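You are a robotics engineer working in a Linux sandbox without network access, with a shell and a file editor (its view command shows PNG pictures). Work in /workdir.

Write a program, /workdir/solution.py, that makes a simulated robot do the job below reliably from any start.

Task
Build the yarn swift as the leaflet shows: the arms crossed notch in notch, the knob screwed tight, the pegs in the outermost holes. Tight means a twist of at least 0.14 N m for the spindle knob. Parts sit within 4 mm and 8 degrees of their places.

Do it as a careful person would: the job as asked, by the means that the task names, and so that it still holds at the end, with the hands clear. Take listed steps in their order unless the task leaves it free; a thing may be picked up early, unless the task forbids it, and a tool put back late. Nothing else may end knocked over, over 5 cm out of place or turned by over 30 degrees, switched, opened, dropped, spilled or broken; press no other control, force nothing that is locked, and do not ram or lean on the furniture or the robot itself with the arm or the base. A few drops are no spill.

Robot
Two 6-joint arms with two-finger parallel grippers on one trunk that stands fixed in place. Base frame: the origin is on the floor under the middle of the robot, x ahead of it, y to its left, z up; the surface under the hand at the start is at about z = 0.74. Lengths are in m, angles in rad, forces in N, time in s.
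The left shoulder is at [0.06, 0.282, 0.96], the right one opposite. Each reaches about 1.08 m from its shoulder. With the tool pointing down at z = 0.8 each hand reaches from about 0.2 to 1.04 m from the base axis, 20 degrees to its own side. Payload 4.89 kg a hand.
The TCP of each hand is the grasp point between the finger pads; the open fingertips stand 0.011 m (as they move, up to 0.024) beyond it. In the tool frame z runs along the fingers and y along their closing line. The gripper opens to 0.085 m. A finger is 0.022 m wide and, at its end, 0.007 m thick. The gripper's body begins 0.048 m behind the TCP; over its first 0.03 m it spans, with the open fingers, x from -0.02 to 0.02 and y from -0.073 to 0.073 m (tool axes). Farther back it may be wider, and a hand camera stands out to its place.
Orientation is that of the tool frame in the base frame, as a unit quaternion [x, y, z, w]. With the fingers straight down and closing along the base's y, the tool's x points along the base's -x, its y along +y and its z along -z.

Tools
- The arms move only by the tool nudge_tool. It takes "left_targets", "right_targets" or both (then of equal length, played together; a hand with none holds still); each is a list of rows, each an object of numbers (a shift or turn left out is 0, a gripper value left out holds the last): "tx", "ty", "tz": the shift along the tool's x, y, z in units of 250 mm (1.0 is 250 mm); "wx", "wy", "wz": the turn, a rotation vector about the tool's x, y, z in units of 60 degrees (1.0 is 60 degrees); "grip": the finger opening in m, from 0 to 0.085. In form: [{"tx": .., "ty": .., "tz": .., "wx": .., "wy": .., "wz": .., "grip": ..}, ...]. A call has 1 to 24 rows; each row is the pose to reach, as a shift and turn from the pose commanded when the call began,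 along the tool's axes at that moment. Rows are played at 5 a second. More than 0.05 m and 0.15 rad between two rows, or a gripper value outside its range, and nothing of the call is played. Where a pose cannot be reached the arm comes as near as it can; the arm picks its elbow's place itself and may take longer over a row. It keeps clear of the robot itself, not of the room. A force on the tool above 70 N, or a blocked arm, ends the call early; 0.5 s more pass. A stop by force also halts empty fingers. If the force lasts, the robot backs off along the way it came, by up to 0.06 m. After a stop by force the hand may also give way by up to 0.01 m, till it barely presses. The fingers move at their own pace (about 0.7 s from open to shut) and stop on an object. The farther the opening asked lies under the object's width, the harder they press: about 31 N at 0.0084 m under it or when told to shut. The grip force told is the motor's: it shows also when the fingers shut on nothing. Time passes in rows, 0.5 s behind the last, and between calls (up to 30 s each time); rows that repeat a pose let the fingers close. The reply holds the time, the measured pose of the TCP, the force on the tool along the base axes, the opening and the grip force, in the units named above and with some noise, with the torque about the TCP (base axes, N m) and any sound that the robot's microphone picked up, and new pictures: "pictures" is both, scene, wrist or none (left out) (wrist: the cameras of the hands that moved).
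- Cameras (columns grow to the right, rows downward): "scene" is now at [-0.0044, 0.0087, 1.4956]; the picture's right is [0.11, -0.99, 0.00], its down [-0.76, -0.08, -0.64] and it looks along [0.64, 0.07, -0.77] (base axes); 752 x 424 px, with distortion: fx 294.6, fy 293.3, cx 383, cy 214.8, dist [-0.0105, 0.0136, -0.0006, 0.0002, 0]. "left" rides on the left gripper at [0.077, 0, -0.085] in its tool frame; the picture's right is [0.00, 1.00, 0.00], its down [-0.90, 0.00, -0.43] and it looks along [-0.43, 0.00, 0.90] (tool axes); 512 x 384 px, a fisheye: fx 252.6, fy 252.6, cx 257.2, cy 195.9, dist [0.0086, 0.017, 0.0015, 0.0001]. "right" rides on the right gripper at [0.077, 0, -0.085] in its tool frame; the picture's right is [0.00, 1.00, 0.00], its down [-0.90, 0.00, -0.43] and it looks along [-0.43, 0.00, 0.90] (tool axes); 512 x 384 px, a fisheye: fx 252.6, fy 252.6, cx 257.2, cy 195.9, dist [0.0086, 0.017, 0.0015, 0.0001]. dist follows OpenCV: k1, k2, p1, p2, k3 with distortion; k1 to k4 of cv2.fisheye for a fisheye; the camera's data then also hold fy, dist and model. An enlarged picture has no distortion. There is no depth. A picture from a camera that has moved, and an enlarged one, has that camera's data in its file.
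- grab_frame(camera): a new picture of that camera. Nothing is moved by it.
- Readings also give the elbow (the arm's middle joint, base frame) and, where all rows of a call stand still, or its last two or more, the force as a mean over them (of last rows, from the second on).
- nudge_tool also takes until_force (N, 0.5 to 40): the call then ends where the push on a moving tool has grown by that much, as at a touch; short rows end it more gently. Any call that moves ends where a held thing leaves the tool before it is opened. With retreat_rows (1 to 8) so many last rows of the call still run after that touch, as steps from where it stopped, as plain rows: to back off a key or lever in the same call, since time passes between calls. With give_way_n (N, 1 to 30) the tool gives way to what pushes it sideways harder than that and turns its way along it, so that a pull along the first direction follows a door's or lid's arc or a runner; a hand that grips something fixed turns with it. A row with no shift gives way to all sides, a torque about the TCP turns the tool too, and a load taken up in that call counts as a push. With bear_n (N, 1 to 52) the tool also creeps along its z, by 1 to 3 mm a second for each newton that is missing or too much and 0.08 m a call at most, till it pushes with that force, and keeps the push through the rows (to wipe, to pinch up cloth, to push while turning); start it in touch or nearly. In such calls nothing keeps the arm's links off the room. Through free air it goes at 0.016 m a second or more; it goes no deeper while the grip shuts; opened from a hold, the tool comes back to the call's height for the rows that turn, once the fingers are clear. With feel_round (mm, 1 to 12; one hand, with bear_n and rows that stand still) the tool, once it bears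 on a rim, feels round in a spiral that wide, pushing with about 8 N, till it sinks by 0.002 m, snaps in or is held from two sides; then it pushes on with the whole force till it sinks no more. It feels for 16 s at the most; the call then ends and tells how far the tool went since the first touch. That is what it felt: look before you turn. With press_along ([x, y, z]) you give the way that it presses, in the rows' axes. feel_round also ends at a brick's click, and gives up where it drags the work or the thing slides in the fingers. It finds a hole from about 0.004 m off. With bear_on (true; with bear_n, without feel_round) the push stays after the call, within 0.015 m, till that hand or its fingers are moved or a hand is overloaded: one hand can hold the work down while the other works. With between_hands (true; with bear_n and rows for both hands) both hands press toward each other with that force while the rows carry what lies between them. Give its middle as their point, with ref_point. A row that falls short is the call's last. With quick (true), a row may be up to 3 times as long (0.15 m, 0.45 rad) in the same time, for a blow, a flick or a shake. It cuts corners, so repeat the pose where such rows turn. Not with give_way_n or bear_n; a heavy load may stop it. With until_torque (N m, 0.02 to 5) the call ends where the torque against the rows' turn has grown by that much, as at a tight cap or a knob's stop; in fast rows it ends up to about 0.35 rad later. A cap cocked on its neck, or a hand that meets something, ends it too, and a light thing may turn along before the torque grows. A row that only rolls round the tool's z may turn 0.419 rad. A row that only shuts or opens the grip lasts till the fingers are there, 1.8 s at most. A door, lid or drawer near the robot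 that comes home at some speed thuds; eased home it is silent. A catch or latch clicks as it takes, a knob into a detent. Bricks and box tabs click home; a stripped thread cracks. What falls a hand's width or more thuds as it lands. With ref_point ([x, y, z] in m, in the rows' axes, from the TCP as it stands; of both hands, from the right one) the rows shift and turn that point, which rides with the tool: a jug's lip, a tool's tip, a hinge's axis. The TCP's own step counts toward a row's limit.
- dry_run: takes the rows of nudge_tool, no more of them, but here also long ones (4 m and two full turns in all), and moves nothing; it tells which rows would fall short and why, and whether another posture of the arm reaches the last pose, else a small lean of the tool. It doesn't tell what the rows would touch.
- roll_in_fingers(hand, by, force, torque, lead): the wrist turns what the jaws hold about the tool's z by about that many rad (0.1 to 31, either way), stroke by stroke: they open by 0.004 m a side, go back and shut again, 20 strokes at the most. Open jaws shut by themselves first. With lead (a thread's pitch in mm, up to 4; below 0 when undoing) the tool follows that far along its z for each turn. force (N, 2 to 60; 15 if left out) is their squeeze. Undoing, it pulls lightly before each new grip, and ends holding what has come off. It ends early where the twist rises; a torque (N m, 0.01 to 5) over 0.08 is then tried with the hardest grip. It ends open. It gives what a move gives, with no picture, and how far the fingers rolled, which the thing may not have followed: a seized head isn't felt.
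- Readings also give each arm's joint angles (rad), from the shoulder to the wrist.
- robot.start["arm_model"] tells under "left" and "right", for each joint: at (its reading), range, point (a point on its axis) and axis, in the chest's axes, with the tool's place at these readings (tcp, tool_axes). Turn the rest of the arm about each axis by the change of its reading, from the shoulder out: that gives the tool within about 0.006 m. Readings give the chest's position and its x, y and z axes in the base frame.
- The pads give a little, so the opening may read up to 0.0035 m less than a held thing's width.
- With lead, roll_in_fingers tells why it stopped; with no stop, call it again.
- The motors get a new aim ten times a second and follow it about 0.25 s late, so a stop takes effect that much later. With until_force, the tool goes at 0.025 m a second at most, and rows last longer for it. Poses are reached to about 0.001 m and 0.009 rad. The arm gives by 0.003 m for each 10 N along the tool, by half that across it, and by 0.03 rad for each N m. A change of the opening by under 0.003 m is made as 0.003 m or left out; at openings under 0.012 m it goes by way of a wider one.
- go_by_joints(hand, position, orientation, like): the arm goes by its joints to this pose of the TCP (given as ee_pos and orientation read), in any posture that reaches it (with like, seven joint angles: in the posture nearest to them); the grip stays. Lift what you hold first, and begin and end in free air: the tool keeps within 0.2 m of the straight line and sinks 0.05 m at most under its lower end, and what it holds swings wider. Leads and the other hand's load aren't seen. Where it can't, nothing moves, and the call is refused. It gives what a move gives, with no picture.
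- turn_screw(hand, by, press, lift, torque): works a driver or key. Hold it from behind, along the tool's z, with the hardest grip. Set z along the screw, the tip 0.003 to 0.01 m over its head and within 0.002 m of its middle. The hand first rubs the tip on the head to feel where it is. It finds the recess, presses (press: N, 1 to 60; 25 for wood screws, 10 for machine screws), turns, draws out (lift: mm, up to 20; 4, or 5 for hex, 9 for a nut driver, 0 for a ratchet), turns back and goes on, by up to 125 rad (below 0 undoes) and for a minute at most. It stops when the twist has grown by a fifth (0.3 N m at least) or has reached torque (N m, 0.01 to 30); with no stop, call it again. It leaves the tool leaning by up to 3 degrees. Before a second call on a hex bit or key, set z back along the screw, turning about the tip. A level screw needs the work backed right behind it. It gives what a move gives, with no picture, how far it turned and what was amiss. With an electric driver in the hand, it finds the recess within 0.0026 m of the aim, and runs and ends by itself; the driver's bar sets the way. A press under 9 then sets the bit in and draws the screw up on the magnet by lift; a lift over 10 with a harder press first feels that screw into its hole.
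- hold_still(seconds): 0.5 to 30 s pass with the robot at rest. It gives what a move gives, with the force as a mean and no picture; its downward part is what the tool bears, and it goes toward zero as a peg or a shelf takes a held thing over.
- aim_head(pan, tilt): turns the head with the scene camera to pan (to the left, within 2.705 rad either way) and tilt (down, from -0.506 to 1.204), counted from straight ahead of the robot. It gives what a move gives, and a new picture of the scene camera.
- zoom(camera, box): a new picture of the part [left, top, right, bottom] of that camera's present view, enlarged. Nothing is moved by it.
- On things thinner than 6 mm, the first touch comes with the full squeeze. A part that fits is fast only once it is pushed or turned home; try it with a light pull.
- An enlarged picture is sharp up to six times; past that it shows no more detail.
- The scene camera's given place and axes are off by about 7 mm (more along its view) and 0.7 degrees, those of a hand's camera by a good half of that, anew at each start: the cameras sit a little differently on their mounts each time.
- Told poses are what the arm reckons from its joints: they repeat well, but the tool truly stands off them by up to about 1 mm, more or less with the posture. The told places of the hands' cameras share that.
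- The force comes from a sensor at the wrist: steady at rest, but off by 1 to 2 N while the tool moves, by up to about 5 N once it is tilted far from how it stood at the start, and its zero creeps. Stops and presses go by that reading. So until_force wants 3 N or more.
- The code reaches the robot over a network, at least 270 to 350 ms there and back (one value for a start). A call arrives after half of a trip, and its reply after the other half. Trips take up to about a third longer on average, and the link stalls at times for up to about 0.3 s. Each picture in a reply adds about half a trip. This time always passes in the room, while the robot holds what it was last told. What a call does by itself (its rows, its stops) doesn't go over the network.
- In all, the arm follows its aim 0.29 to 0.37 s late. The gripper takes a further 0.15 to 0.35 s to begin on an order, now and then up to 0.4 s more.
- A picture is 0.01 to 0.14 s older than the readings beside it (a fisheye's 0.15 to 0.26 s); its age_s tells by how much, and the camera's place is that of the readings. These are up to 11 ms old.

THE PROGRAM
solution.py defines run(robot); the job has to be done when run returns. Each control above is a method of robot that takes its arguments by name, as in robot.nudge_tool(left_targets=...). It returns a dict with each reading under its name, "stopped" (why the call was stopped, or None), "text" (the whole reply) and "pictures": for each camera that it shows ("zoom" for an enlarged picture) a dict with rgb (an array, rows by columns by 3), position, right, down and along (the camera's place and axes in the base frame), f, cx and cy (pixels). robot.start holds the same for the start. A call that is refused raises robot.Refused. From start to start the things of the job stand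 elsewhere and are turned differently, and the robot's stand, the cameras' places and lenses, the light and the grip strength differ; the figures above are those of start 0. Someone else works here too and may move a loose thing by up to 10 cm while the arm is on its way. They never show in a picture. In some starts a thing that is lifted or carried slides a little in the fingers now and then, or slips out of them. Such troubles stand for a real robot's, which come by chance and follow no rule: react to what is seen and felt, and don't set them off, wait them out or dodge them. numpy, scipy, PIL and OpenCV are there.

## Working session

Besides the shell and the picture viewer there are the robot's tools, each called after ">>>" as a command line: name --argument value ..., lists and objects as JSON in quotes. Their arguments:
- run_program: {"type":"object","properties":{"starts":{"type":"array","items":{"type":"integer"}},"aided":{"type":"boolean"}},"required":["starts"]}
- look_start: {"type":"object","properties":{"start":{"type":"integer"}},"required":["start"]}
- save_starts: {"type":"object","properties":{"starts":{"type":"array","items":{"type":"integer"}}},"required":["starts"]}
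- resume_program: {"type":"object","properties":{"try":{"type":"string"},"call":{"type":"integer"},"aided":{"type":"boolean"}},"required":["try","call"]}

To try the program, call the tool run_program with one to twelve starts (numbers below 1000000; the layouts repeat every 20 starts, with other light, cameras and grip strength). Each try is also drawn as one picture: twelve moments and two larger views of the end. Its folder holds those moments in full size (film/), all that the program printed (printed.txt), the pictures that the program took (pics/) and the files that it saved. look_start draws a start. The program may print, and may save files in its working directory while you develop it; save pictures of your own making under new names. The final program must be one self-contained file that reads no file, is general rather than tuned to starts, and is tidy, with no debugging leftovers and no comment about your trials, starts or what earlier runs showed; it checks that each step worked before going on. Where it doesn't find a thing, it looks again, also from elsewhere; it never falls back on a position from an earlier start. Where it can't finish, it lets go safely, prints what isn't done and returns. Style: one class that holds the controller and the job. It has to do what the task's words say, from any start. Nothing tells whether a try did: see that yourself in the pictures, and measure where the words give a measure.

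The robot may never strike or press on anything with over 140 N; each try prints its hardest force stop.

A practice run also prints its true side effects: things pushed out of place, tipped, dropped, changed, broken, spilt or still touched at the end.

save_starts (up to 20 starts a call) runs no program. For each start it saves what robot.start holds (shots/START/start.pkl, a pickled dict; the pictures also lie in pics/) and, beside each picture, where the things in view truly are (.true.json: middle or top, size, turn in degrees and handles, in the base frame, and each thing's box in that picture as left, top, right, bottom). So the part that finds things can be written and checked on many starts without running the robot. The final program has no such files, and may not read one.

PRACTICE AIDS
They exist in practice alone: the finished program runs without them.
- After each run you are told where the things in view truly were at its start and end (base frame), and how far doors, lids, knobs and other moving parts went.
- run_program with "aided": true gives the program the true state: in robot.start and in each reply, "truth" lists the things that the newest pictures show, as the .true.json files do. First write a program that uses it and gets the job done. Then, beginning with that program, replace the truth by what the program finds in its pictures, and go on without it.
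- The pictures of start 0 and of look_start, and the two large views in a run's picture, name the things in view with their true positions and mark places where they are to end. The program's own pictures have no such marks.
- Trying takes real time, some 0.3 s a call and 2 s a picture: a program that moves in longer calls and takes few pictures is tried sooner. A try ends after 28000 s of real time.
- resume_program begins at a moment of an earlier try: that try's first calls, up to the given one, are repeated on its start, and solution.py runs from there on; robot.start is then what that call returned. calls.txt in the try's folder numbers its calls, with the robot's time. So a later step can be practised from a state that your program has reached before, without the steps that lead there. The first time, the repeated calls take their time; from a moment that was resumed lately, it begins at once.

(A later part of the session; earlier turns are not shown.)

```bash
cd /workdir && sed -n 1,420p ctl.py
```

```text
from vis import *
#BEGIN
SIDES = {"left": 1, "right": -1}
OTHER = {"left": "right", "right": "left", "lower arm": "upper arm", "upper arm": "lower arm"}
TOOL_DOWN = np.diag([-1.0, 1.0, -1.0])
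CAMERA_MOUNT = frame((0.077, 0, -0.085), Rotation.from_matrix(
    [[0, -0.9027, -0.4302], [1, 0, 0], [0, -0.4302, 0.9027]]).as_matrix())
WIDE_OPEN, SPARE = 0.085, 0.012
WORK_MIDDLE, MEETING_POINT = np.array([0.65, 0.0, 0.74]), np.array([0.6, 0.0, 1.07])
FOOT_HEIGHT, SPINDLE_HEIGHT, TRAY_FLOOR, SLEEPER_TOP, TENON = 0.022, 0.114, 0.005, 0.013, 0.016
KNOB_HOME, THREAD_LEAD, TWIST_AIM, TWIST_LEAST = 0.1015, 1.25, 0.2, 0.16
PATCH = 0.14

# hold: the fingertips' height over the part's bottom; level: that bottom's height over the bench once it is put on;
# slack: how far short of that it may be let go; falls: the angles at which it can come to rest when it has toppled.
Part = namedtuple("Part", "count width height hold level slack falls")
PARTS = {
    "column": Part(1, 0.040, 0.045, 0.022, 0.022, 0.01, [np.pi / 2]),
    "ring": Part(1, 0.048, 0.008, 0.0015, 0.067, 0.01, [0.35]),
    "lower arm": Part(1, 0.026, 0.018, 0.002, 0.075, 0.0025, [np.pi / 2]),
    "upper arm": Part(1, 0.026, 0.018, 0.002, 0.075, 0.0025, [np.pi / 2]),
    "collar": Part(1, 0.028, 0.008, 0.0015, 0.093, 0.01, [0.5]),
    "knob": Part(1, 0.036, 0.024, 0.004, 0.109, 0.0025, [np.pi / 2, np.pi - 0.23]),
    "peg": Part(4, 0.012, 0.088, 0.060, 0.077, 0.0, [np.pi / 2 + 0.06]),
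    "roller": Part(4, 0.032, 0.054, 0.036, 0.099, 0.01, [np.pi / 2]),
}
# Where a lying part is pinched so that the other hand finds room on it: (height along its axis, width there).
WAISTS = {"column": (0.008, 0.040), "knob": (0.011, 0.036), "peg": (0.038, 0.012), "roller": (0.018, 0.021)}

Loose = namedtuple("Loose", "kind pose support")
Grasp = namedtuple("Grasp", "tool width cost")
Held = namedtuple("Held", "hand kind grip origin")


def pointing_down(yaw=0.0, tilt=0.0, roll=0.0):
    """The tool pointing down; at yaw 0 its camera is on the robot's side, and a tilt points it outward."""
    return turn(yaw * UP) @ turn([roll, -tilt, 0]) @ TOOL_DOWN


def swing(start, goal):
    """The least turn that brings one direction into another."""
    return Rotation.align_vectors([goal], [start])[0].as_matrix()


def heading(pose):
    return np.arctan2(pose[1, 0], pose[0, 0])


def wrapped(angle, period=2 * np.pi):
    return (angle + period / 2) % period - period / 2


def step_between(start, goal):
    """The shift and turn, along the start's own axes, that lead to the goal."""
    change = np.linalg.inv(start) @ goal
    return np.r_[change[:3, 3], Rotation.from_matrix(change[:3, :3]).as_rotvec()]


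def raised(pose, height):
    return frame(height * UP) @ pose


def apart(first, second):
    """The distance between points along the bench."""
    return np.linalg.norm((first - second)[..., :2], axis=-1)


def shoulder(hand):
    return np.array([0.06, SIDES[hand] * 0.42, 0.96])


def bearing(hand, point):
    """The direction of the plane in which the arm lies when its wrist is over the point."""
    way = point - shoulder(hand)
    return np.arctan2(way[1], way[0]) + SIDES[hand] * np.arcsin(0.134 / max(np.hypot(*way[:2]), 0.134))


def spin(hand, tool):
    """How far the wrist's last joint is turned from its middle."""
    _, _, z, w = Rotation.from_matrix(pointing_down(bearing(hand, tool[:3, 3])).T @ tool[:3, :3]).as_quat()
    return wrapped(2 * np.arctan2(z, w))


def reachable(hand, tool):
    """Whether upper arm and forearm span the way to the wrist, and the last joint turns far enough."""
    wrist = apply(tool, (0, 0, -0.242))
    normal, way = turn(bearing(hand, wrist) * UP)[:, 1], wrist - shoulder(hand)
    span = way - normal * (normal @ way) - 0.1 * unit(np.cross(tool[:3, 2], normal))
    return 0.2 < np.linalg.norm(span) < 0.805 and abs(spin(hand, tool)) < 3.0


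def fingertip(opening):
    """How far the fingertips stand beyond the TCP."""
    return 0.0243 - 0.058 + np.sqrt(0.058 ** 2 - (opening / 2 - 0.0052) ** 2)


def gripper_boxes(opening):
    """The gripper as boxes (lowest corner, highest corner) in the tool frame."""
    gap, tip = opening / 2, fingertip(opening)
    finger = np.array([[(-0.011, gap, tip - 0.040), (0.011, gap + 0.0075, tip)],
                       [(-0.008, gap, tip - 0.040), (0.008, gap + 0.015, tip - 0.006)],
                       [(-0.020, gap, tip - 0.066), (0.020, gap + 0.031, tip - 0.038)],
                       [(-0.020, 0, -0.090), (0.020, 0.075, tip - 0.065)]])
    return np.vstack([finger, np.sort(finger * [1, -1, 1], axis=1)])


def hand_boxes(opening):
    """The gripper's boxes and one for the wrist with its camera."""
    return np.vstack([gripper_boxes(opening), [[(-0.062, -0.04, -0.2), (0.105, 0.04, -0.074)]]])


def corners_of(box):
    return np.stack(np.meshgrid(*np.transpose(box)), -1).reshape(-1, 3)


def filled(box, spacing=0.004):
    axes = [np.linspace(low, high, 2 + int((high - low) / spacing)) for low, high in np.transpose(box)]
    return np.stack(np.meshgrid(*axes), -1).reshape(-1, 3)


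def lowest(tool, opening):
    """The height of the hand's lowest corner."""
    return apply(tool, np.vstack([corners_of(box) for box in hand_boxes(opening)]))[:, 2].min()


def room(grasp, points):
    """The least distance between the hand, opened for the grasp, and these points."""
    boxes, local = hand_boxes(grasp.width + SPARE), apply(np.linalg.inv(grasp.tool), points)[:, None]
    gaps = np.maximum(np.maximum(boxes[:, 0] - local, local - boxes[:, 1]), 0)
    return np.linalg.norm(gaps, axis=2).min(initial=0.012)


@lru_cache(None)
def surface(kind):
    """Points all over the part, in its own frame."""
    if kind not in SECTIONS:
        return filled([(-ARM_HALF_LENGTH, -ARM_HALF_WIDTH, 0), (ARM_HALF_LENGTH, ARM_HALF_WIDTH, ARM_HEIGHT)], 0.006)
    corners = np.array(SECTIONS[kind]) * MM
    profile = np.vstack([corners, *(line((r0, 0, z0), (r1, 0, z1), 0.005)[0][:, ::2]
                                    for (r0, z0), (r1, z1) in zip(corners, corners[1:]))])
    return np.vstack([circle(radius, height * UP, 0.004)[0] for radius, height in profile])


def body(kind, pose):
    """The points of the part where the hand works on it: of an arm, only those of its middle."""
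    points = surface(kind)
    return apply(pose, points[np.abs(points[:, 0]) < 0.045] if "arm" in kind else points)


def middle_of(kind, pose):
    return apply(pose, PARTS[kind].height / 2 * UP)


def flipped(kind, pose):
    """The pose turned upside down in its place; either arm, turned so, is the other arm."""
    return pose @ frame(PARTS[kind].height * UP, turn([np.pi, 0, 0]))


def resting(kind, rotation, spot):
    """The pose in which the part, turned like this, rests on the spot."""
    pose = frame(rotation=rotation)
    return frame(spot - np.r_[middle_of(kind, pose)[:2], body(kind, pose)[:, 2].min()], rotation)


def grasp_pose(kind, pose, yaw, tilt=0.0):
    """The tool on a standing turned part, in line with its axis or tilted away from it."""
    part, rotation = PARTS[kind], swing(UP, pose[:3, 2]) @ pointing_down(yaw, tilt)
    return frame(apply(pose, (part.hold + 0.014) * UP) + rotation[:, 2] * (0.014 - fingertip(part.width)), rotation)


def pinch(point, up, camera_side, width, depth, cost=0.0):
    """The grasp that comes down against up and brings the fingertips depth beyond the point."""
    rotation = np.c_[camera_side, np.cross(camera_side, up), -up]
    return Grasp(frame(point + (fingertip(width) - depth) * up, rotation), width, cost)


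def grasps(kind, pose, tilt):
    """The ways to take the part from above as it stands or lies; a cost counts like that much less room."""
    part, axis, middle = PARTS[kind], pose[:3, 2], middle_of(kind, pose)
    standing = abs(axis[2]) > 0.7
    if "arm" in kind:
        face, width, height = (axis, part.width, part.height) if standing else (pose[:3, 1], part.height, part.width)
        up, full = face * np.sign(face[2]), part.height - part.hold
        return [pinch(middle + height / 2 * up - offset * along, up, along, width, depth, 1.3 * (full - depth) + offset / 9)
                for along in (pose[:3, 0], -pose[:3, 0]) for offset in (0.035, 0.07) for depth in (full, 0.011, 0.007)]
    if standing:
        pose = pose if axis[2] > 0 else flipped(kind, pose)
        return [Grasp(grasp_pose(kind, pose, yaw, tilt), part.width, 0.0) for yaw in np.radians(np.arange(-180, 180, 5))]
    side = unit(np.cross(axis, UP))
    up, ways = np.cross(side, axis), []
    if kind in WAISTS:
        height, width = WAISTS[kind]
        ways.append(pinch(apply(pose, height * UP), up, -axis, width, 0.006))
    if kind not in ("knob", "peg"):
        ways += [pinch(middle, up, camera_side, part.height, 0.008, 0.005) for camera_side in (side, -side)]
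    return ways


def just_above(kind, pose, grasp):
    """The grasp's tool pose, raised till the open fingers clear the part."""
    return raised(grasp.tool, body(kind, pose)[:, 2].max() + 0.004 - lowest(grasp.tool, grasp.width))


def mask_out(shot, points, margin=1.5 * MM):
    """Marks the hull of these points as not to be used in the picture."""
    hull = cv2.convexHull(np.clip(project(shot, points), -3000, 3000).round().astype(np.int32))
    cv2.fillPoly(shot.free, [hull], 0)
    cv2.polylines(shot.free, [hull], True, 0, 1 + int(2 * margin * shot.focal[0] / 0.11))


def share_in_view(shot, points):
    return sample(shot.free, project(shot, points)[None], cv2.INTER_NEAREST).mean()


def make_shot(picture, camera):
    rgb = picture["rgb"]
    centre = np.array([picture["cx"], picture["cy"]])
    bend = np.array(picture["dist"]) if picture.get("model") == "fisheye" else None
    free = np.zeros(rgb.shape[:2], np.uint8)
    free[3:-3, 3:-3] = 1
    if bend is not None:
        rows, columns = np.indices(free.shape)
        free[np.hypot(columns - centre[0], rows - centre[1]) > 1.1 * picture["f"]] = 0
    focal = np.array([picture["f"], picture.get("fy", picture["f"])])
    return Shot(rgb, *edge_maps(rgb), free, camera, focal, centre, bend)


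def picture_axes(picture):
    return Rotation.from_matrix(np.array([picture[key] for key in ("right", "down", "along")]).T).as_matrix()


def leeway(sideways, height, tilt=0.0, yaw=0.0):
    return np.array([sideways, sideways, height, tilt, tilt, yaw])


def best_of(sightings):
    return max(sightings, key=lambda seen: seen.support)


def unless_beaten(expected, rivals):
    """The expected sighting, unless one of the rivals fits the picture much better."""
    if expected.support > 0.75:
        return expected
    rival = best_of(rivals)
    note("  rival", expected, rival)
    return rival if rival.support > expected.support + 0.2 else expected


def close_up(shot, kind, pose, radius):
    """A loose part near this pose in an enlarged picture; a level one may also have come to rest askew."""
    askew = leeway(0.005, 0.005, 0.1, 0.05)
    rivals = (search(shot, kind, raised(pose, rise), radius + 0.004, askew)[0] for rise in (-0.007, 0, 0.007, 0.014))
    if pose[2, 2] < 0.9999:
        return best_of(rivals)
    return unless_beaten(search(shot, kind, pose, radius, leeway(0.005, 0.003, 0, 0.03 * ("arm" in kind)))[0], rivals)


class SwiftBuilder:
    def __init__(self, robot):
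        self.robot = robot
        self.troubles = (RuntimeError, robot.Refused)
        self.reading = dict(robot.start)
        self.offset = {hand: np.zeros(3) for hand in SIDES}
        self.aim = {hand: self.tool(hand) for hand in SIDES}
        self.mount = {hand: CAMERA_MOUNT for hand in SIDES}
        self.hand = "right"
        self.held = None
        self.foot = WORK_MIDDLE
        self.cross = -np.pi / 2
        self.loose = []
        self.placed = []
        self.fixtures = np.zeros((0, 3))

    def wanted(self, kind):
        """How many parts of this kind are still to be put on."""
        return PARTS[kind].count - sum(kind == done for done, _ in self.placed)

    # ---- moving

    def call(self, control, **arguments):
        reply = getattr(self.robot, control)(**arguments)
        self.reading.update(reply)
        return reply

    def tool(self, hand):
        rotation = Rotation.from_quat(self.reading[hand + "_orientation"]).as_matrix()
        return frame(self.reading[hand + "_ee_pos"] + self.offset[hand], rotation)

    def opening(self, hand):
        return self.reading[hand + "_gripper_width"]

    def play(self, hand, steps, grip=None, **options):
        """Plays rows (shifts and turns along the tool's axes); True if they ended at the touch that was asked for."""
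        rows = [dict(zip(("tx", "ty", "tz", "wx", "wy", "wz"), np.r_[step[:3] / 0.25, step[3:] * 3 / np.pi].tolist()))
                for step in steps]
        if grip is not None:
            rows = [dict(row, grip=float(grip)) for row in rows]
        stopped = self.call("nudge_tool", **{hand + "_targets": rows}, **options)["stopped"]
        aim, tool = self.aim[hand] @ frame(steps[-1][:3], turn(steps[-1][3:])), self.tool(hand)
        touched = stopped is not None and "as much as was asked" in stopped
        if touched:
            way = unit(aim[:3, 3] - self.aim[hand][:3, 3])
            aim[:3, 3] += way * (way @ (tool[:3, 3] - aim[:3, 3]))
        lag = step_between(aim, tool)
        if stopped and not touched or np.linalg.norm(lag[:3]) > 0.005 or np.linalg.norm(lag[3:]) > 0.02:
            note("resync", lag * 1e3, tool[:3, 3] * 1e3)
            aim = tool
        self.aim[hand] = aim
        if self.held and (self.opening(self.held.hand) < 0.003 or "left the tool" in (stopped or "")):
            kind, self.held = self.held.kind, None
            raise RuntimeError("the %s has left the fingers" % kind)
        if stopped and not touched:
            raise RuntimeError(stopped)
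        return touched

    def move(self, hand, goal, grip=None):
        step = step_between(self.aim[hand], goal)
        count = int(np.ceil(1.5 * max(np.linalg.norm(step[:3]) / 0.045, np.linalg.norm(step[3:]) / 0.14, 0.1)))
        if count > 23:
            self.move(hand, frame(apply(self.aim[hand], step[:3] / 2), self.aim[hand][:3, :3] @ turn(step[3:] / 2)), grip)
            self.move(hand, goal, grip)
            return
        share = np.append(np.arange(1, count + 1) / count, 1)
        self.play(hand, (share ** 2 * (3 - 2 * share))[:, None] * step, grip)
        if np.linalg.norm(self.tool(hand)[:3, 3] - goal[:3, 3]) > 0.01:
            raise RuntimeError("the %s arm fell short of a pose" % hand)
        self.aim[hand][:3, 3] += 0.5 * (self.tool(hand)[:3, 3] - self.aim[hand][:3, 3])

    def overhead(self, tool, held=None):
        """The tool pose, raised if need be so that the hand and what it holds clear everything on the bench."""
        skyline = SPINDLE_HEIGHT if self.wanted("peg") == 4 else PARTS["peg"].level + PARTS["peg"].height
        bottom = lowest(tool, 0.01)
        if held:
            bottom = min(bottom, apply(tool @ held.grip, surface(held.kind))[:, 2].min())
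        return raised(tool, max(self.foot[2] + skyline + 0.012 - bottom, 0))

    def load(self, hand):
        return self.held if self.held and self.held.hand == hand else None

    def rise(self, hand):
        over = self.overhead(self.aim[hand], self.load(hand))
        if over[2, 3] > self.aim[hand][2, 3] + 2 * MM:
            self.move(hand, over)

    def travel(self, hand, goal, grip=None):
        """Goes up, across and down, and turns the wrist the way round that its last joint allows."""
        self.rise(hand)
        here, over = self.aim[hand][:3, 3].copy(), self.overhead(goal, self.load(hand))
        spins = [spin(hand, pose) for pose in (self.aim[hand], over)]
        if np.ptp(spins) > 2:
            self.move(hand, frame(here, pointing_down(bearing(hand, here) - np.mean(spins))))
        self.move(hand, over, grip)
        if over[2, 3] > goal[2, 3]:
            self.move(hand, goal)

    def view_from(self, hand, goal):
        """Goes with open fingers to this pose, or as near to it as the arm reaches."""
        inward = unit((shoulder(hand) - goal[:3, 3]) * [1, 1, 0])
        poses = [frame(way * inward) @ goal for way in np.arange(0, 0.3, 0.01)]
        self.travel(hand, next((pose for pose in poses if reachable(hand, self.overhead(pose))), goal), WIDE_OPEN)

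    def lower(self, hand, depth, slow_first=0.0, slow_last=0.005, force=5.0, sway=0.0):
        """Lowers the hand by depth or to a touch; True if it touched. It goes slowly over the first and the last
        stretch, and with a sway it circles on the way, so that a part finds into its hole."""
        slow_first, slow_last = min(slow_first, depth / 2), min(slow_last, depth / 2)
        marks = np.unique(np.r_[np.arange(MM, slow_first, MM), np.linspace(slow_first, depth - slow_last, 5)[1:],
                                depth - np.arange(0, slow_last, MM)].round(5))
        rows = np.arange(len(marks))
        radii = sway * np.interp(rows, [1, 3, rows[-1] - 3, rows[-1]], [0, 1, 0.7, 0])
        shifts = np.c_[radii * np.cos(rows), radii * np.sin(rows), -marks] @ self.aim[hand][:3, :3]
        return self.play(hand, np.c_[shifts, 0 * shifts], until_force=force)

    def set_grip(self, hand, opening):
        self.play(hand, np.zeros((2, 6)), min(opening, WIDE_OPEN))

    def park(self, hand):
        goal = frame(self.foot + [-0.05, SIDES[hand] * 0.4, 0.28], pointing_down())
        if np.linalg.norm(step_between(self.aim[hand], goal)) > 0.03:
            self.travel(hand, goal)

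    def take_over(self, hand):
        """Makes this the working hand, with the other one out of its way."""
        self.hand = hand
        self.park(OTHER[hand])
        return hand

    def hand_for(self, point):
        """The hand on the point's side of the foot; in the middle the working hand will do."""
        side = point[1] - self.foot[1]
        return self.take_over(self.hand if abs(side) < 0.1 else "left" if side > 0 else "right")

    # ---- looking

    def look(self, hand, at=None, margin=0.01):
        """A picture from a hand's camera: the whole view, or enlarged around the points at."""
        if at is None:
            picture = self.call("grab_frame", camera=hand)["pictures"][hand]
        else:
            lens = self.robot.start["pictures"][hand]
            camera = self.tool(hand) @ self.mount[hand]
            pixels = project(Shot(*[None] * 4, camera, lens["f"], [lens["cx"], lens["cy"]], lens["dist"]), at)
            border = margin * lens["f"] / np.linalg.norm(at - camera[:3, 3], axis=1).min()
            middle, half = (pixels.min(0) + pixels.max(0)) / 2, max(np.ptp(pixels, axis=0).max() / 2 + border, 45)
            box = np.clip(np.r_[middle - half, middle + half], 0, lens["rgb"].shape[1::-1] * 2)
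            picture = self.call("zoom", camera=hand, box=[int(side) for side in box])["pictures"]["zoom"]
        tool = frame(self.tool(hand)[:3, 3], picture_axes(picture) @ CAMERA_MOUNT[:3, :3].T)
        shot = make_shot(picture, tool @ self.mount[hand])
        for box in gripper_boxes(self.opening(hand)):
            mask_out(shot, apply(tool, corners_of(box)))
        return shot

    def spot_foot(self, picture):
        shot = make_shot(picture, frame(picture["position"], picture_axes(picture)))
        seen = search(shot, "foot", frame(WORK_MIDDLE), 0.35, leeway(0.3, 0.002), 4)[0]
        note("spot", seen)
        if seen.support > 0.45:
            self.foot = seen.pose[:3, 3]
        return seen.support > 0.45

    def find_foot(self):
```

```bash
cd /workdir && sed -n 420,960p ctl.py
```

```text
    def find_foot(self):
        """Finds the foot roughly with the head's camera, if need be with the hands aside and the head turned."""
        if self.spot_foot(self.call("grab_frame", camera="scene")["pictures"]["scene"]):
            return
        for hand in SIDES:
            self.travel(hand, frame((0.5, SIDES[hand] * 0.55, 1.1), pointing_down()))
        for pan, tilt in ((0, 0.9), (0.3, 0.8), (-0.3, 0.8), (0, 1.1)):
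            if self.spot_foot(self.call("aim_head", pan=pan, tilt=tilt)["pictures"]["scene"]):
                return
        raise RuntimeError("the foot is not to be seen")

    def calibrate(self, hand):
        """Finds how the hand's camera sits on its mount from several views of the foot; gives the foot's place."""
        views = [(0, 0, 0, 0), (0, -0.4, 0, 0.015), (0, 0.45, 0, -0.015), (1.4, 0, 0, 0.03),
                 (0, 0, 0.35, 0), (0, 0, -0.35, 0), (-1.4, 0, 0, -0.03)]
        marks = np.array([FOOT_HEIGHT * UP, SPINDLE_HEIGHT * UP])
        spread, shots, foot, mount = leeway(0.02, 0.02, 0.02), [], self.foot, self.mount[hand]
        self.take_over(hand)
        azimuth = np.arctan2(*(foot - shoulder(hand))[1::-1])
        for yaw, tilt, roll, aside in views:
            rotations = [pointing_down(azimuth + yaw, share * tilt, share * roll) for share in (1, 0.7, 0.4, 0)]
            poses = [frame(foot + marks[1] - rotation @ [0.015, aside, 0.055], rotation) for rotation in rotations]
            self.view_from(hand, next((pose for pose in poses if reachable(hand, pose)), poses[-1]))
            shots.append(self.look(hand, apply(frame(foot), surface("foot")), 0.012 if shots else 0.03))
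            if len(shots) == 1:
                first = best_of(search(shots[0], "foot", frame(foot + rise * UP), 0.06, spread)[0]
                                for rise in np.linspace(-0.014, 0.014, 5))
                if first.support < 0.45:
                    raise RuntimeError("the foot is not where it was seen")
                foot = first.pose[:3, 3]
        tools = [shot.camera @ np.linalg.inv(mount) for shot in shots]

        def misses(values, seen):
            errors = [apply(tool @ stepped(CAMERA_MOUNT, values[:6]), points) - values[6:] - marks
                      for tool, points in zip(tools, seen)]
            return np.r_[np.ravel(errors) / (0.3 * MM), values[:6] / np.repeat([0.005, 0.008], 3)]

        for radius, rises in ((0.015, (-0.006, 0, 0.006)), (0.003, (0,))):
            sighted = []
            for tool, shot in zip(tools, shots):
                shot = shot._replace(camera=tool @ mount)
                found = best_of(search(shot, "foot", frame(foot + rise * UP), radius, spread, 2)[0] for rise in rises)
                sighted.append(apply(np.linalg.inv(shot.camera) @ found.pose, marks))
            solved = least_squares(misses, np.r_[np.zeros(6), foot], loss="soft_l1", x_scale=MM, args=(sighted,))
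            mount, foot = stepped(CAMERA_MOUNT, solved.x[:6]), solved.x[6:]
        worst = np.abs(solved.fun[:-6]).reshape(len(views), -1).max(1) * 0.3 * MM
        note("mount", solved.x * 1e3, worst * 1e3)
        if np.sum(worst > MM) > 1:
            raise RuntimeError("the views of the foot don't agree")
        self.mount[hand] = mount
        return foot

    def get_bearings(self):
        """Finds the foot, calibrates both hand cameras on it and makes both arms reckon alike."""
        self.find_foot()
        self.foot = self.calibrate("right")
        foot = self.calibrate("left")
        if np.linalg.norm(self.foot - foot) > 0.004:
            self.foot = foot
        self.offset["left"] = self.offset["left"] + self.foot - foot
        self.aim["left"][:3, 3] += self.foot - foot

    def look_down_on(self, point):
        hand = self.hand_for(point)
        self.view_from(hand, frame((point[0] + 0.017, point[1], self.foot[2] + 0.255), pointing_down()))
        return hand

    def known(self, kind, pose):
        """The loose part that was seen standing just like this before, if there is one."""
        for thing in self.loose:
            same = thing.kind == kind or thing.kind == OTHER.get(kind)
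            if same and abs(thing.pose[2, 2]) > 0.999 and apart(thing.pose[:3, 3], pose[:3, 3]) < 0.006:
                if "arm" not in kind or abs(wrapped(heading(thing.pose) - heading(pose), np.pi)) < 0.02:
                    return thing
        return None

    def find_arms(self, hand, centre):
        """The loose arms that lie flat; one that lies the wrong way up is given as a flipped one."""
        shot, seen = self.look(hand), []
        for pose in arms_by_holes(shot, centre + (SLEEPER_TOP + ARM_HEIGHT) * UP):
            pose = fit(shot, "upper arm", pose, leeway(0.004, 0.004, 0, 0.03), windows=(2, 1.5)).pose
            if apart(pose[:3, 3], self.foot) < 0.05 or any(apart(pose[:3, 3], arm.pose[:3, 3]) < 0.02 for arm in seen):
                continue
            arm = self.known("upper arm", pose)
            if not arm:
                close = self.look(hand, body("upper arm", pose), 0.015)
                arm = best_of(Loose(kind, *close_up(close, kind, pose, 0.004)) for kind in ("lower arm", "upper arm"))
                note("arm", arm.kind, Sighting(*arm[1:]))
            if sum(other.kind == arm.kind for other in seen) >= self.wanted(arm.kind):
                arm = Loose(OTHER[arm.kind], flipped(arm.kind, arm.pose), arm.support)
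            if arm.support > 0.5:
                seen.append(arm)
        return seen

    def find_standing(self, hand, shot, centre):
        """The loose turned parts that stand upright."""
        hints = [Loose(kind, *hint) for kind in PARTS if self.wanted(kind) and kind in SECTIONS
                 for hint in search(shot, kind, frame(centre + TRAY_FLOOR * UP), PATCH, leeway(1, 0.004),
                                    self.wanted(kind) + 4)
                 if hint.support > 0.42 and apart(hint.pose[:3, 3], self.foot) > 0.085]
        seen = []
        for kind, pose, support in sorted(hints, key=lambda hint: (not self.known(*hint[:2]), -hint.support)):
            thing, points = self.known(kind, pose), body(kind, pose)
            if not thing and share_in_view(shot, points) > 0.4:
                thing = Loose(kind, *search(self.look(hand, points), kind, pose, 0.004, leeway(0.004, 0.004))[0])
                note("  checked", kind, round(support, 2), Sighting(*thing[1:]))
            if thing and thing.support > 0.55 and not any(thing is other for other in seen):
                seen.append(thing)
                mask_out(shot, points)
        return seen

    def find_toppled(self, hand, shot, centre, kind):
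        """A loose part of this kind that has fallen over, as a list of one or none."""
        model, floor = ("notch", SLEEPER_TOP) if "arm" in kind else (kind, TRAY_FLOOR)
        priors = [resting(kind, turn(yaw * UP) @ turn([fall, 0, 0]), centre + floor * UP)
                  for fall in PARTS[kind].falls for yaw in np.radians(np.arange(0, 360, 6))]
        hints = [Sighting(pose, support * share_in_view(shot, body(kind, pose))) for prior in priors
                 for pose, support in search(shot, model, prior, PATCH, leeway(1, 0.004, 0.03, 0.1))]
        checked = []
        for pose, support in sorted(hints, key=lambda hint: -hint.support):
            pose = flipped(kind, pose) if kind == "upper arm" else pose
            new = all(apart(middle_of(kind, pose), middle_of(kind, thing.pose)) > 0.01 for thing in checked)
            if new and support > 0.4 and len(checked) < 4:
                checked.append(Loose(kind, *close_up(self.look(hand, body(kind, pose), 0.015), kind, pose, 0.004)))
                note("  toppled", kind, Sighting(pose, support), Sighting(*checked[-1][1:]))
        return [best_of(checked)] if any(thing.support > 0.6 for thing in checked) else []

    def survey(self, point, kinds, toppled=False):
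        """Looks over the bench around point for loose parts, above all for these kinds; gives those it sees."""
        centre = np.r_[point[:2], self.foot[2]]
        hand = self.look_down_on(centre)
        shot = self.look(hand, centre + corners_of([(-PATCH, -PATCH, 0), (PATCH, PATCH, 0)]), 0.015)
        seen = self.find_standing(hand, shot, centre)
        if any("arm" in kind for kind in kinds):
            seen += self.find_arms(hand, centre)
        for kind in kinds if toppled else ():
            if all(thing.kind != kind for thing in seen):
                seen += self.find_toppled(hand, shot, centre, kind)
        unseen = [thing for thing in self.loose
                  if all(apart(thing.pose[:3, 3], other.pose[:3, 3]) > 0.015 for other in seen)]
        likely = seen + sorted(unseen, key=lambda thing: -apart(thing.pose[:3, 3], centre))
        self.loose = [thing for kind in PARTS for thing in [one for one in likely if one.kind == kind][:self.wanted(kind)]]
        return seen

    def patches(self):
        """Places from which the bench around the foot is seen piece by piece, those beside it first."""
        rows = ((-0.06, (0.34, -0.34)), (-0.18, (0,)), (-0.06, (-0.2, -0.5, 0.2, 0.5)),
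                (-0.2, (0.48, 0.25, -0.25, -0.48)), (0.06, (-0.48, -0.25, 0, 0.25, 0.48)))
        return [self.foot + [x, y, 0] for x, ys in rows for y in ys]

    def missing(self):
        return [kind for kind in PARTS if sum(thing.kind == kind for thing in self.loose) < self.wanted(kind)]

    def take_stock(self):
        for point in self.patches():
            if self.missing():
                self.survey(point, self.missing() if abs(point[1] - self.foot[1]) < 0.3 else [])
        note("stock", self.missing(), *("\n  %s %s %.2f" % (t.kind, t.pose[:3, 3] * 1e3, t.support) for t in self.loose))
        self.mark_trays()

    def mark_trays(self):
        """Notes the racks, each known by its pair of pegs, and the rims of the trays that they stand in."""
        for first, second in combinations([thing.pose[:3, 3] for thing in self.loose if thing.kind == "peg"], 2):
            if abs(apart(first, second) - 0.09) < 0.005:
                middle, along = (first + second) / 2, first - second
                rack = frame((*middle[:2], self.foot[2]), turn(np.arctan2(along[1], along[0]) * UP))
                boxes = [[(-0.08, -0.015, 0), (0.08, 0.015, 0.024)]]
                for side in (-1, 1):
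                    boxes += [np.sort([(side * 0.115, -0.15, 0), (side * 0.12, 0.15, 0.023)], 0),
                              np.sort([(-0.12, side * 0.145, 0), (0.12, side * 0.15, 0.023)], 0)]
                self.fixtures = np.vstack([self.fixtures, *(apply(rack, filled(box)) for box in boxes)])

    def forget(self, thing):
        self.loose = [other for other in self.loose if other is not thing]

    def locate(self, kind, side):
        """A loose part of this kind, seen just now, by choice from this side of the bench; it is sought where it was,
        and then all over the bench."""
        places = sorted((middle_of(kind, thing.pose) for thing in self.loose if thing.kind == kind),
                        key=lambda point: -side * point[1]) or [self.aim[self.hand][:3, 3].copy()]
        for point in places + sorted(self.patches(), key=lambda point: apart(point, places[0])):
            seen = [thing for thing in self.survey(point, [kind], toppled=True) if thing.kind == kind]
            if seen:
                return min(seen, key=lambda thing: apart(thing.pose[:3, 3], point))
        raise LookupError("no loose %s is to be seen" % kind)

    # ---- picking up and letting go

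    def grasp_tilt(self, hand, kind, end):
        """The least tilt of the hand on the part with which the arm reaches the part's place."""
        _, target, mouth = self.target(kind, end)
        over = frame(apply(target, mouth) + [0.015, 0, 0.02])
        for tilt in np.arange(0, 0.65, 0.1) if PARTS[kind].hold > 0.02 else [0.0]:
            tool = grasp_pose(kind, over, bearing(hand, over[:3, 3]), tilt)
            if reachable(hand, self.overhead(tool, Held(hand, kind, np.linalg.inv(tool) @ over, over))):
                break
        return tilt

    def best_grasp(self, hand, kind, pose, end, others):
        """The grasp that the arm can take and that leaves the hand the most room among the points others."""
        tilt = self.grasp_tilt(hand, kind, end) if pose[2, 2] > 0.7 else 0.0
        bottom = body(kind, pose)[:, 2].min()

        def merit(grasp):
            lifted = self.overhead(raised(grasp.tool, 0.07), Held(hand, kind, np.linalg.inv(grasp.tool) @ pose, pose))
            possible = reachable(hand, lifted) and lowest(grasp.tool, grasp.width) > bottom
            space, yaw = room(grasp, others), wrapped(heading(grasp.tool) + np.pi + 0.3 * ("arm" in kind))
            return possible, space > 0.5 * MM, space - grasp.cost - MM * abs(yaw)

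        grasp = max(grasps(kind, pose, tilt), key=merit)
        note("grasp", kind, "yaw", np.degrees(wrapped(heading(grasp.tool) + np.pi)).round(), "tilt", tilt, grasp[1:], merit(grasp), room(grasp, others))
        return grasp

    def take(self, hand, kind, pose, grasp):
        """Lowers the open hand round the part and shuts it; gives how the part then sits in the hand."""
        self.move(hand, just_above(kind, pose, grasp))
        self.lower(hand, self.aim[hand][2, 3] - grasp.tool[2, 3])
        if self.tool(hand)[2, 3] > grasp.tool[2, 3] + 0.002:
            fingertips = [box[1] * [0, 1, 1] for box in gripper_boxes(self.opening(hand))[::4]]
            self.fixtures = np.vstack([self.fixtures, apply(self.tool(hand), fingertips)])
            raise RuntimeError("the fingers met something beside the %s" % kind)
        self.set_grip(hand, 0)
        note("gripped", self.opening(hand), self.reading[hand + "_ft_force"], step_between(grasp.tool, self.tool(hand)) * 1e3)
        if abs(self.opening(hand) + 0.0015 - grasp.width) > 0.0045:
            self.set_grip(hand, max(grasp.width, self.opening(hand)) + SPARE)
            raise RuntimeError("the fingers did not shut on the %s" % kind)
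        return np.linalg.inv(self.tool(hand)) @ pose

    def shove(self, hand, thing, grasp, others):
        """Drags an arm away from what lies too close beside it, with the shut fingertips on its middle."""
        kind, pose, _ = thing
        middle, side = middle_of(kind, pose), grasp.tool[:3, 1]
        away = -side * np.sign(side @ (others[np.argmin(np.linalg.norm(others - middle, axis=1))] - middle))
        top = np.r_[middle[:2], body(kind, pose)[:, 2].max() + fingertip(0) + 0.004]
        self.travel(hand, frame(top, pointing_down(heading(grasp.tool) + np.pi)), 0)
        if self.lower(hand, 0.02, 0.01, 0.01):
            way = self.aim[hand][:3, :3].T @ (away * [1, 1, 0])
            self.play(hand, np.outer(np.arange(1, 10) * 0.002, np.r_[way, 0, 0, 0]))

    def pick(self, thing, end):
        kind, pose, _ = thing
        hand = self.hand_for(pose[:3, 3])
        things = [other[:2] for other in self.loose if other is not thing] + [("foot", frame(self.foot))]
< truncated lines 244-253 >
..., 3] - pose[:3, 3]) * 1e3)
        if found.support < 0.45:
            raise RuntimeError("the %s is not where it was" % kind)
        grasp = grasp._replace(tool=found.pose @ np.linalg.inv(pose) @ grasp.tool)
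        self.held = Held(hand, kind, self.take(hand, kind, found.pose, grasp), found.pose)

    def hold_out(self):
        """Holds a toppled part out between the arms with the hand level, which turns it upright by a quarter."""
        hand, kind = self.held[:2]

        def holding(roll, tilt):
            rotation = pointing_down(bearing(hand, MEETING_POINT), tilt) @ turn(roll * UP)
            return frame(MEETING_POINT - rotation @ middle_of(kind, self.held.grip), rotation)

        roll = max((np.pi / 2, -np.pi / 2, 0), key=lambda roll: round((holding(roll, np.pi / 2) @ self.held.grip)[2, 2]))
        self.travel(hand, holding(roll, 0))
        self.check_grip(self.look(hand, body(kind, self.tool(hand) @ self.held.grip), 0.018))
        self.move(hand, holding(roll, np.pi / 2))

    def hand_over(self, end):
        """Takes the part that one hand holds out from above with the other one."""
        giver, kind, grip, origin = self.held
        taker, pose, opening = OTHER[giver], self.tool(giver) @ grip, self.opening(giver) + SPARE
        others = np.vstack([apply(self.tool(giver), filled(box, 0.005)) for box in hand_boxes(opening)])
        grasp = self.best_grasp(taker, kind, pose, end, others)
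        over = raised(grasp.tool, 0.07)
        self.move(taker, raised(self.aim[taker], over[2, 3] - self.aim[taker][2, 3]))
        self.travel(taker, over, grasp.width + SPARE)
        try:
            grip = self.take(taker, kind, pose, grasp)
        except self.troubles:
            self.move(taker, over)
            raise
        if "arm" in kind:
            rotation = turn(wrapped(heading(origin) - heading(pose), np.pi) * UP) @ pose[:3, :3]
            spot = np.r_[middle_of(kind, origin)[:2], body(kind, origin)[:, 2].min()]
        else:
            rotation, spot = pose[:3, :3], self.foot + [0.09, SIDES[taker] * 0.13, 0]
        self.held, self.hand = Held(taker, kind, grip, resting(kind, rotation, spot)), taker
        try:
            self.set_grip(giver, opening)
        finally:
            self.move(giver, self.aim[giver] @ frame((0, 0, -0.08)))
        self.park(giver)

    def release(self):
        hand, self.held = self.held.hand, None
        self.set_grip(hand, self.opening(hand) + SPARE + 0.002)
        self.rise(hand)

    def let_go(self):
        """Sets a part that is still in the hand down where it came from, and lifts the hand clear."""
        if self.held:
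            hand, kind, grip, origin = self.held
            try:
                self.take_over(hand)
                self.travel(hand, raised(origin, 0.025) @ np.linalg.inv(grip))
                self.lower(hand, 0.027, slow_first=0.012, sway=MM * (kind == "peg"))
            except self.troubles as trouble:
                print("While setting the %s down: %s" % (kind, trouble))
        if self.held:
            self.release()
        self.rise(self.hand)

    # ---- putting in place

    def seat(self, kind, end=0):
        """Where the part belongs; end counts the ends of the cross, from that of the lower arm on the right."""
        quarter = end if PARTS[kind].count > 1 else kind == "upper arm"
        pose = frame(self.foot + PARTS[kind].level * UP, turn((self.cross + quarter * np.pi / 2) * UP))
        return pose @ frame((ARM_HOLES[-1] * (PARTS[kind].count > 1), 0, 0))

    def target(self, kind, end):
        """What the part goes onto or into: its kind, its pose, and the point of it where the part enters."""
        if kind == "peg":
            return "arm end", raised(self.seat(kind, end), TENON), np.zeros(3)
        if kind == "roller":
            return "peg", self.seat("peg", end), PARTS["peg"].height * UP
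        return "tip", frame(self.foot + SPINDLE_HEIGHT * UP), np.zeros(3)

    def holding_at(self, point):
        """The tool pose that holds the part upright at point, and an arm along its seat."""
        hand, kind, grip, _ = self.held
        yaw = heading(self.seat(kind)) if "arm" in kind else bearing(hand, point)
        rotation = swing(pointing_down(yaw) @ grip[:3, 2], UP) @ pointing_down(yaw)
        if "arm" in kind:
            rotation = turn(wrapped(yaw - heading(rotation @ grip[:3, :3]), np.pi) * UP) @ rotation
        return frame(point - rotation @ grip[:3, 3], rotation)

    def check_grip(self, shot):
        """Finds how the part sits in the fingers now, where it may have slid or swung."""
        hand, kind, grip, _ = self.held
        tool = shot.camera @ np.linalg.inv(self.mount[hand])
        spread = leeway(0.003, 0.003, 0.04, 0.02) if "arm" in kind else leeway(0.002, 0.002, 0.003)
        shifted = (tool @ frame((0, 0, slide), turn([0, angle, 0])) @ grip
                   for slide in (0, 0.005, 0.01) for angle in np.linspace(-0.3, 0.3, 13))
        found = unless_beaten(search(shot, kind, tool @ grip, 0.006, spread)[0],
                              (search(shot, kind, pose, 0.006, spread, 1)[0] for pose in shifted))
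        note("in hand", kind, found, "change", step_between(grip, np.linalg.inv(tool) @ found.pose) * 1e3, "open", self.opening(hand))
        if found.support < 0.4:
            raise RuntimeError("the %s is not seen clearly in the hand" % kind)
        self.held = self.held._replace(grip=np.linalg.inv(tool) @ found.pose)
        mask_out(shot, outline(shot, kind, found.pose)[0])

    def take_aim(self, end):
        """Holds the part beside its target and sights both in one picture; gives the point where it enters."""
        hand, kind = self.held[:2]
        target_kind, target, mouth = self.target(kind, end)
        beyond = turn(bearing(hand, target[:3, 3]) * UP)[:, 0] * (0.006 + PARTS[kind].width * 0.3)
        aside = self.seat(kind)[:3, 1] * 0.03 if "arm" in kind else beyond
        self.travel(hand, self.holding_at(apply(target, mouth) + 0.02 * UP + aside))
        shot = self.look(hand, np.vstack([body(kind, self.tool(hand) @ self.held.grip), apply(target, mouth)]), 0.018)
        self.check_grip(shot)
        found = search(shot, target_kind, target, 0.008,
                       leeway(0.004, 0.0003, 0.02 * (target_kind == "peg"), 0.02 * (target_kind == "arm end")))[0]
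        note("target", target_kind, found, (apply(found.pose, mouth) - apply(target, mouth)) * 1e3)
        if found.support < 0.45:
            raise RuntimeError("the place for the %s is not where it was" % kind)
        if target_kind != "tip":
            self.cross += wrapped(np.arctan2(*(found.pose[:3, 3] - self.foot)[1::-1]) - heading(target))
        elif kind == "upper arm":
            lower = fit(shot, "lower arm", self.seat("lower arm"), leeway(0.001, 0.001, 0.01, 0.05))
            note("lower", lower)
            self.cross = heading(lower.pose) if lower.support > 0.4 else self.cross
        return apply(found.pose, mouth)

    def insert(self, end):
        """Lowers the part onto its place, a little too far: the cross gives way, so only a stop tells of a miss."""
        hand, kind = self.held[:2]
        force = 10.0 if kind in ("column", "ring", "collar", "knob") else 5.0
        for attempt in range(5):
            point, level = self.take_aim(end) + 0.003 * UP, self.seat(kind, end)[2, 3]
            self.move(hand, self.holding_at(point))
            sway = min(attempt * 0.5 + 0.8 * (kind == "peg"), 2) * MM
            self.lower(hand, point[2] - level + 0.003, 0.009, 0.008, force, sway)
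            short = apply(self.tool(hand), self.held.grip[:3, 3])[2] - level
            note("inserted", short * 1e3, self.reading[hand + "_ft_force"], self.reading[hand + "_torque"])
            if short < PARTS[kind].slack:
                return
        raise RuntimeError("the %s does not go home" % kind)

    def sight_on(self, kind, seat):
        """The part as a picture shows it in this place or a little above it; None if it isn't there."""
        hand = self.hand
        if apart(self.aim[hand][:3, 3], seat[:3, 3]) > 0.05 or self.aim[hand][2, 3] > seat[2, 3] + 0.16:
            hand = self.hand_for(seat[:3, 3])
            self.view_from(hand, frame(seat[:3, 3] + (PARTS[kind].height + 0.05) * UP, pointing_down()))
        shot = self.look(hand, body(kind, seat), 0.015)
        spread = leeway(0.001, 0.003, 0.02, 0.05) if "arm" in kind else leeway(0.002, 0.003, 0.02)
        found = best_of(search(shot, kind, raised(seat, rise), 0.004, spread)[0] for rise in (0, 0.005, 0.01))
        note("sits", kind, found, (found.pose[:3, 3] - seat[:3, 3]) * 1e3)
        return Loose(kind, *found) if found.support > 0.45 else None

    def sits(self, thing, seat):
        return thing is not None and abs(thing.pose[2, 3] - seat[2, 3]) < 0.003

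    def find_swift(self):
        """Looks again where the foot stands and how the cross is turned."""
        shot = self.look(self.look_down_on(self.foot))
        found = unless_beaten(fit(shot, "foot", frame(self.foot), leeway(0.003, 0.0003)),
                              search(shot, "foot", frame(self.foot), 0.13, leeway(0.1, 0.0003)))
        note("foot", found)
        if found.support > 0.35 and apart(found.pose[:3, 3], self.foot) > 0.002:
            self.foot = found.pose[:3, 3]
        if not self.wanted("lower arm"):
            kind, period = ("lower arm", np.pi) if self.wanted("upper arm") else ("upper arm", np.pi / 2)
            seat = self.seat(kind)
            found = best_of(fit(shot, kind, seat @ frame(rotation=turn(yaw * UP)), leeway(0.002, 0.002, 0, 0.05))
                            for yaw in np.radians(np.arange(-90, 90, 2)))
            note("cross", found)
            if found.support > 0.45:
                self.cross += wrapped(heading(found.pose) - heading(seat), period)

    def put_on(self, kind, end=0, side=0):
        """Brings a part to its place and sees it sit there; after any trouble it looks again and begins anew."""
        there = None
        for _ in range(8):
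            taken, offered = None, False
            try:
                taken = there or self.locate(kind, side)
                self.pick(taken, end)
                while self.held.grip[2, 2] > -0.7:
                    self.hold_out()
                    self.hand_over(end)
                offered = True
                self.insert(end)
                self.release()
            except self.troubles as trouble:
                print("Trouble with the %s: %s" % (kind, trouble))
                note("TROUBLE")
                self.let_go()
                self.find_swift()
            there = self.sight_on(kind, self.seat(kind, end)) if offered or there else None
            if there:
                self.forget(taken)
            if self.sits(there, self.seat(kind, end)):
                self.cross = heading(there.pose) if kind == "lower arm" else self.cross
                self.placed.append((kind, end))
                return
        raise RuntimeError("the %s could not be put on" % kind)

    def twist(self, hand):
        """Twists the knob on by hand, little by little; gives the greatest twist that it stood."""
        rest, greatest = self.reading[hand + "_torque"][2], 0.0
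        self.set_grip(hand, 0)
        for _ in range(12):
            self.play(hand, np.outer([0.01, 0.02, 0.02, 0.02], [0, 0, 0, 0, 0, 1]))
            greatest = max(greatest, self.reading[hand + "_torque"][2] - rest)
            note("twist", self.reading[hand + "_torque"][2] - rest)
            if greatest >= TWIST_AIM:
                break
        self.set_grip(hand, PARTS["knob"].width + SPARE)
        return greatest

    def tighten(self):
        hand, part = self.hand, PARTS["knob"]
        for _ in range(6):
            self.travel(hand, raised(grasp_pose("knob", self.seat("knob"), 0), 0.04), part.width + SPARE)
            shot = self.look(hand, body("knob", self.seat("knob")), 0.015)
            knob = best_of(fit(shot, "knob", frame(self.foot + level * UP), leeway(0.002, 0.002, 0.02))
                           for level in np.linspace(KNOB_HOME, part.level, 4))
            note("knob", knob)
            if knob.support < 0.45:
                raise RuntimeError("the knob is not on the spindle")
            grasp = grasp_pose("knob", frame(knob.pose[:3, 3]), 0)
            self.move(hand, raised(grasp, 0.025))
            self.lower(hand, 0.025)
            for _ in range(3):
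                reply = self.call("roll_in_fingers", hand=hand, by=24.0, force=15.0, torque=TWIST_AIM, lead=THREAD_LEAD)
                self.aim[hand] = self.tool(hand)
                level = knob.pose[2, 3] + self.aim[hand][2, 3] - grasp[2, 3] - self.foot[2]
                note("rolled", level * 1e3, reply["stopped"])
                if reply["stopped"] or level < KNOB_HOME - MM:
                    break
            tight = self.twist(hand) >= TWIST_LEAST
            self.rise(hand)
            home = frame(self.foot + KNOB_HOME * UP)
            if tight and self.sits(self.sight_on("knob", home), home):
                return
        raise RuntimeError("the knob does not get tight")

    # ---- the job

    def prepare(self):
        for attempt in range(3):
            try:
                self.get_bearings()
                break
            except RuntimeError as trouble:
                if attempt == 2:
                    raise
                print("Looking again: %s" % trouble)
        self.take_stock()

    def put_on_ends(self, kind):
        """Serves the four ends of the cross, first the two that suit the working hand, each pair from its side."""
        self.find_swift()
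        side = SIDES[self.hand]
        across = side * np.array([0.3 * np.sign(self.foot[1]), 1, 0])
        for index, end in enumerate(sorted(range(4), key=lambda end: -across @ self.seat(kind, end)[:3, 3])):
            self.put_on(kind, end, side if index < 2 else -side)

    def steps(self):
        steps = [("finding the parts", self.prepare)]
        steps += [(kind, partial(self.put_on, kind)) for kind, part in PARTS.items() if part.count == 1]
        steps += [("tightening the knob", self.tighten)]
        return steps + [(kind + "s", partial(self.put_on_ends, kind)) for kind in ("peg", "roller")]

    def build(self):
        steps = self.steps()
        try:
            while steps:
                steps[0][1]()
                steps.pop(0)
        except (*self.troubles, LookupError) as trouble:
            print("Stopped: %s. Not done: %s." % (trouble, ", ".join(name for name, _ in steps)))
        else:
            print("The swift is built.")
        for finish in (self.let_go, *(partial(self.park, hand) for hand in SIDES)):
            try:
                finish()
            except self.troubles as trouble:
                print("While clearing the hands: %s" % trouble)


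def run(robot):
    SwiftBuilder(robot).build()
#END
def note(*a): pass
```

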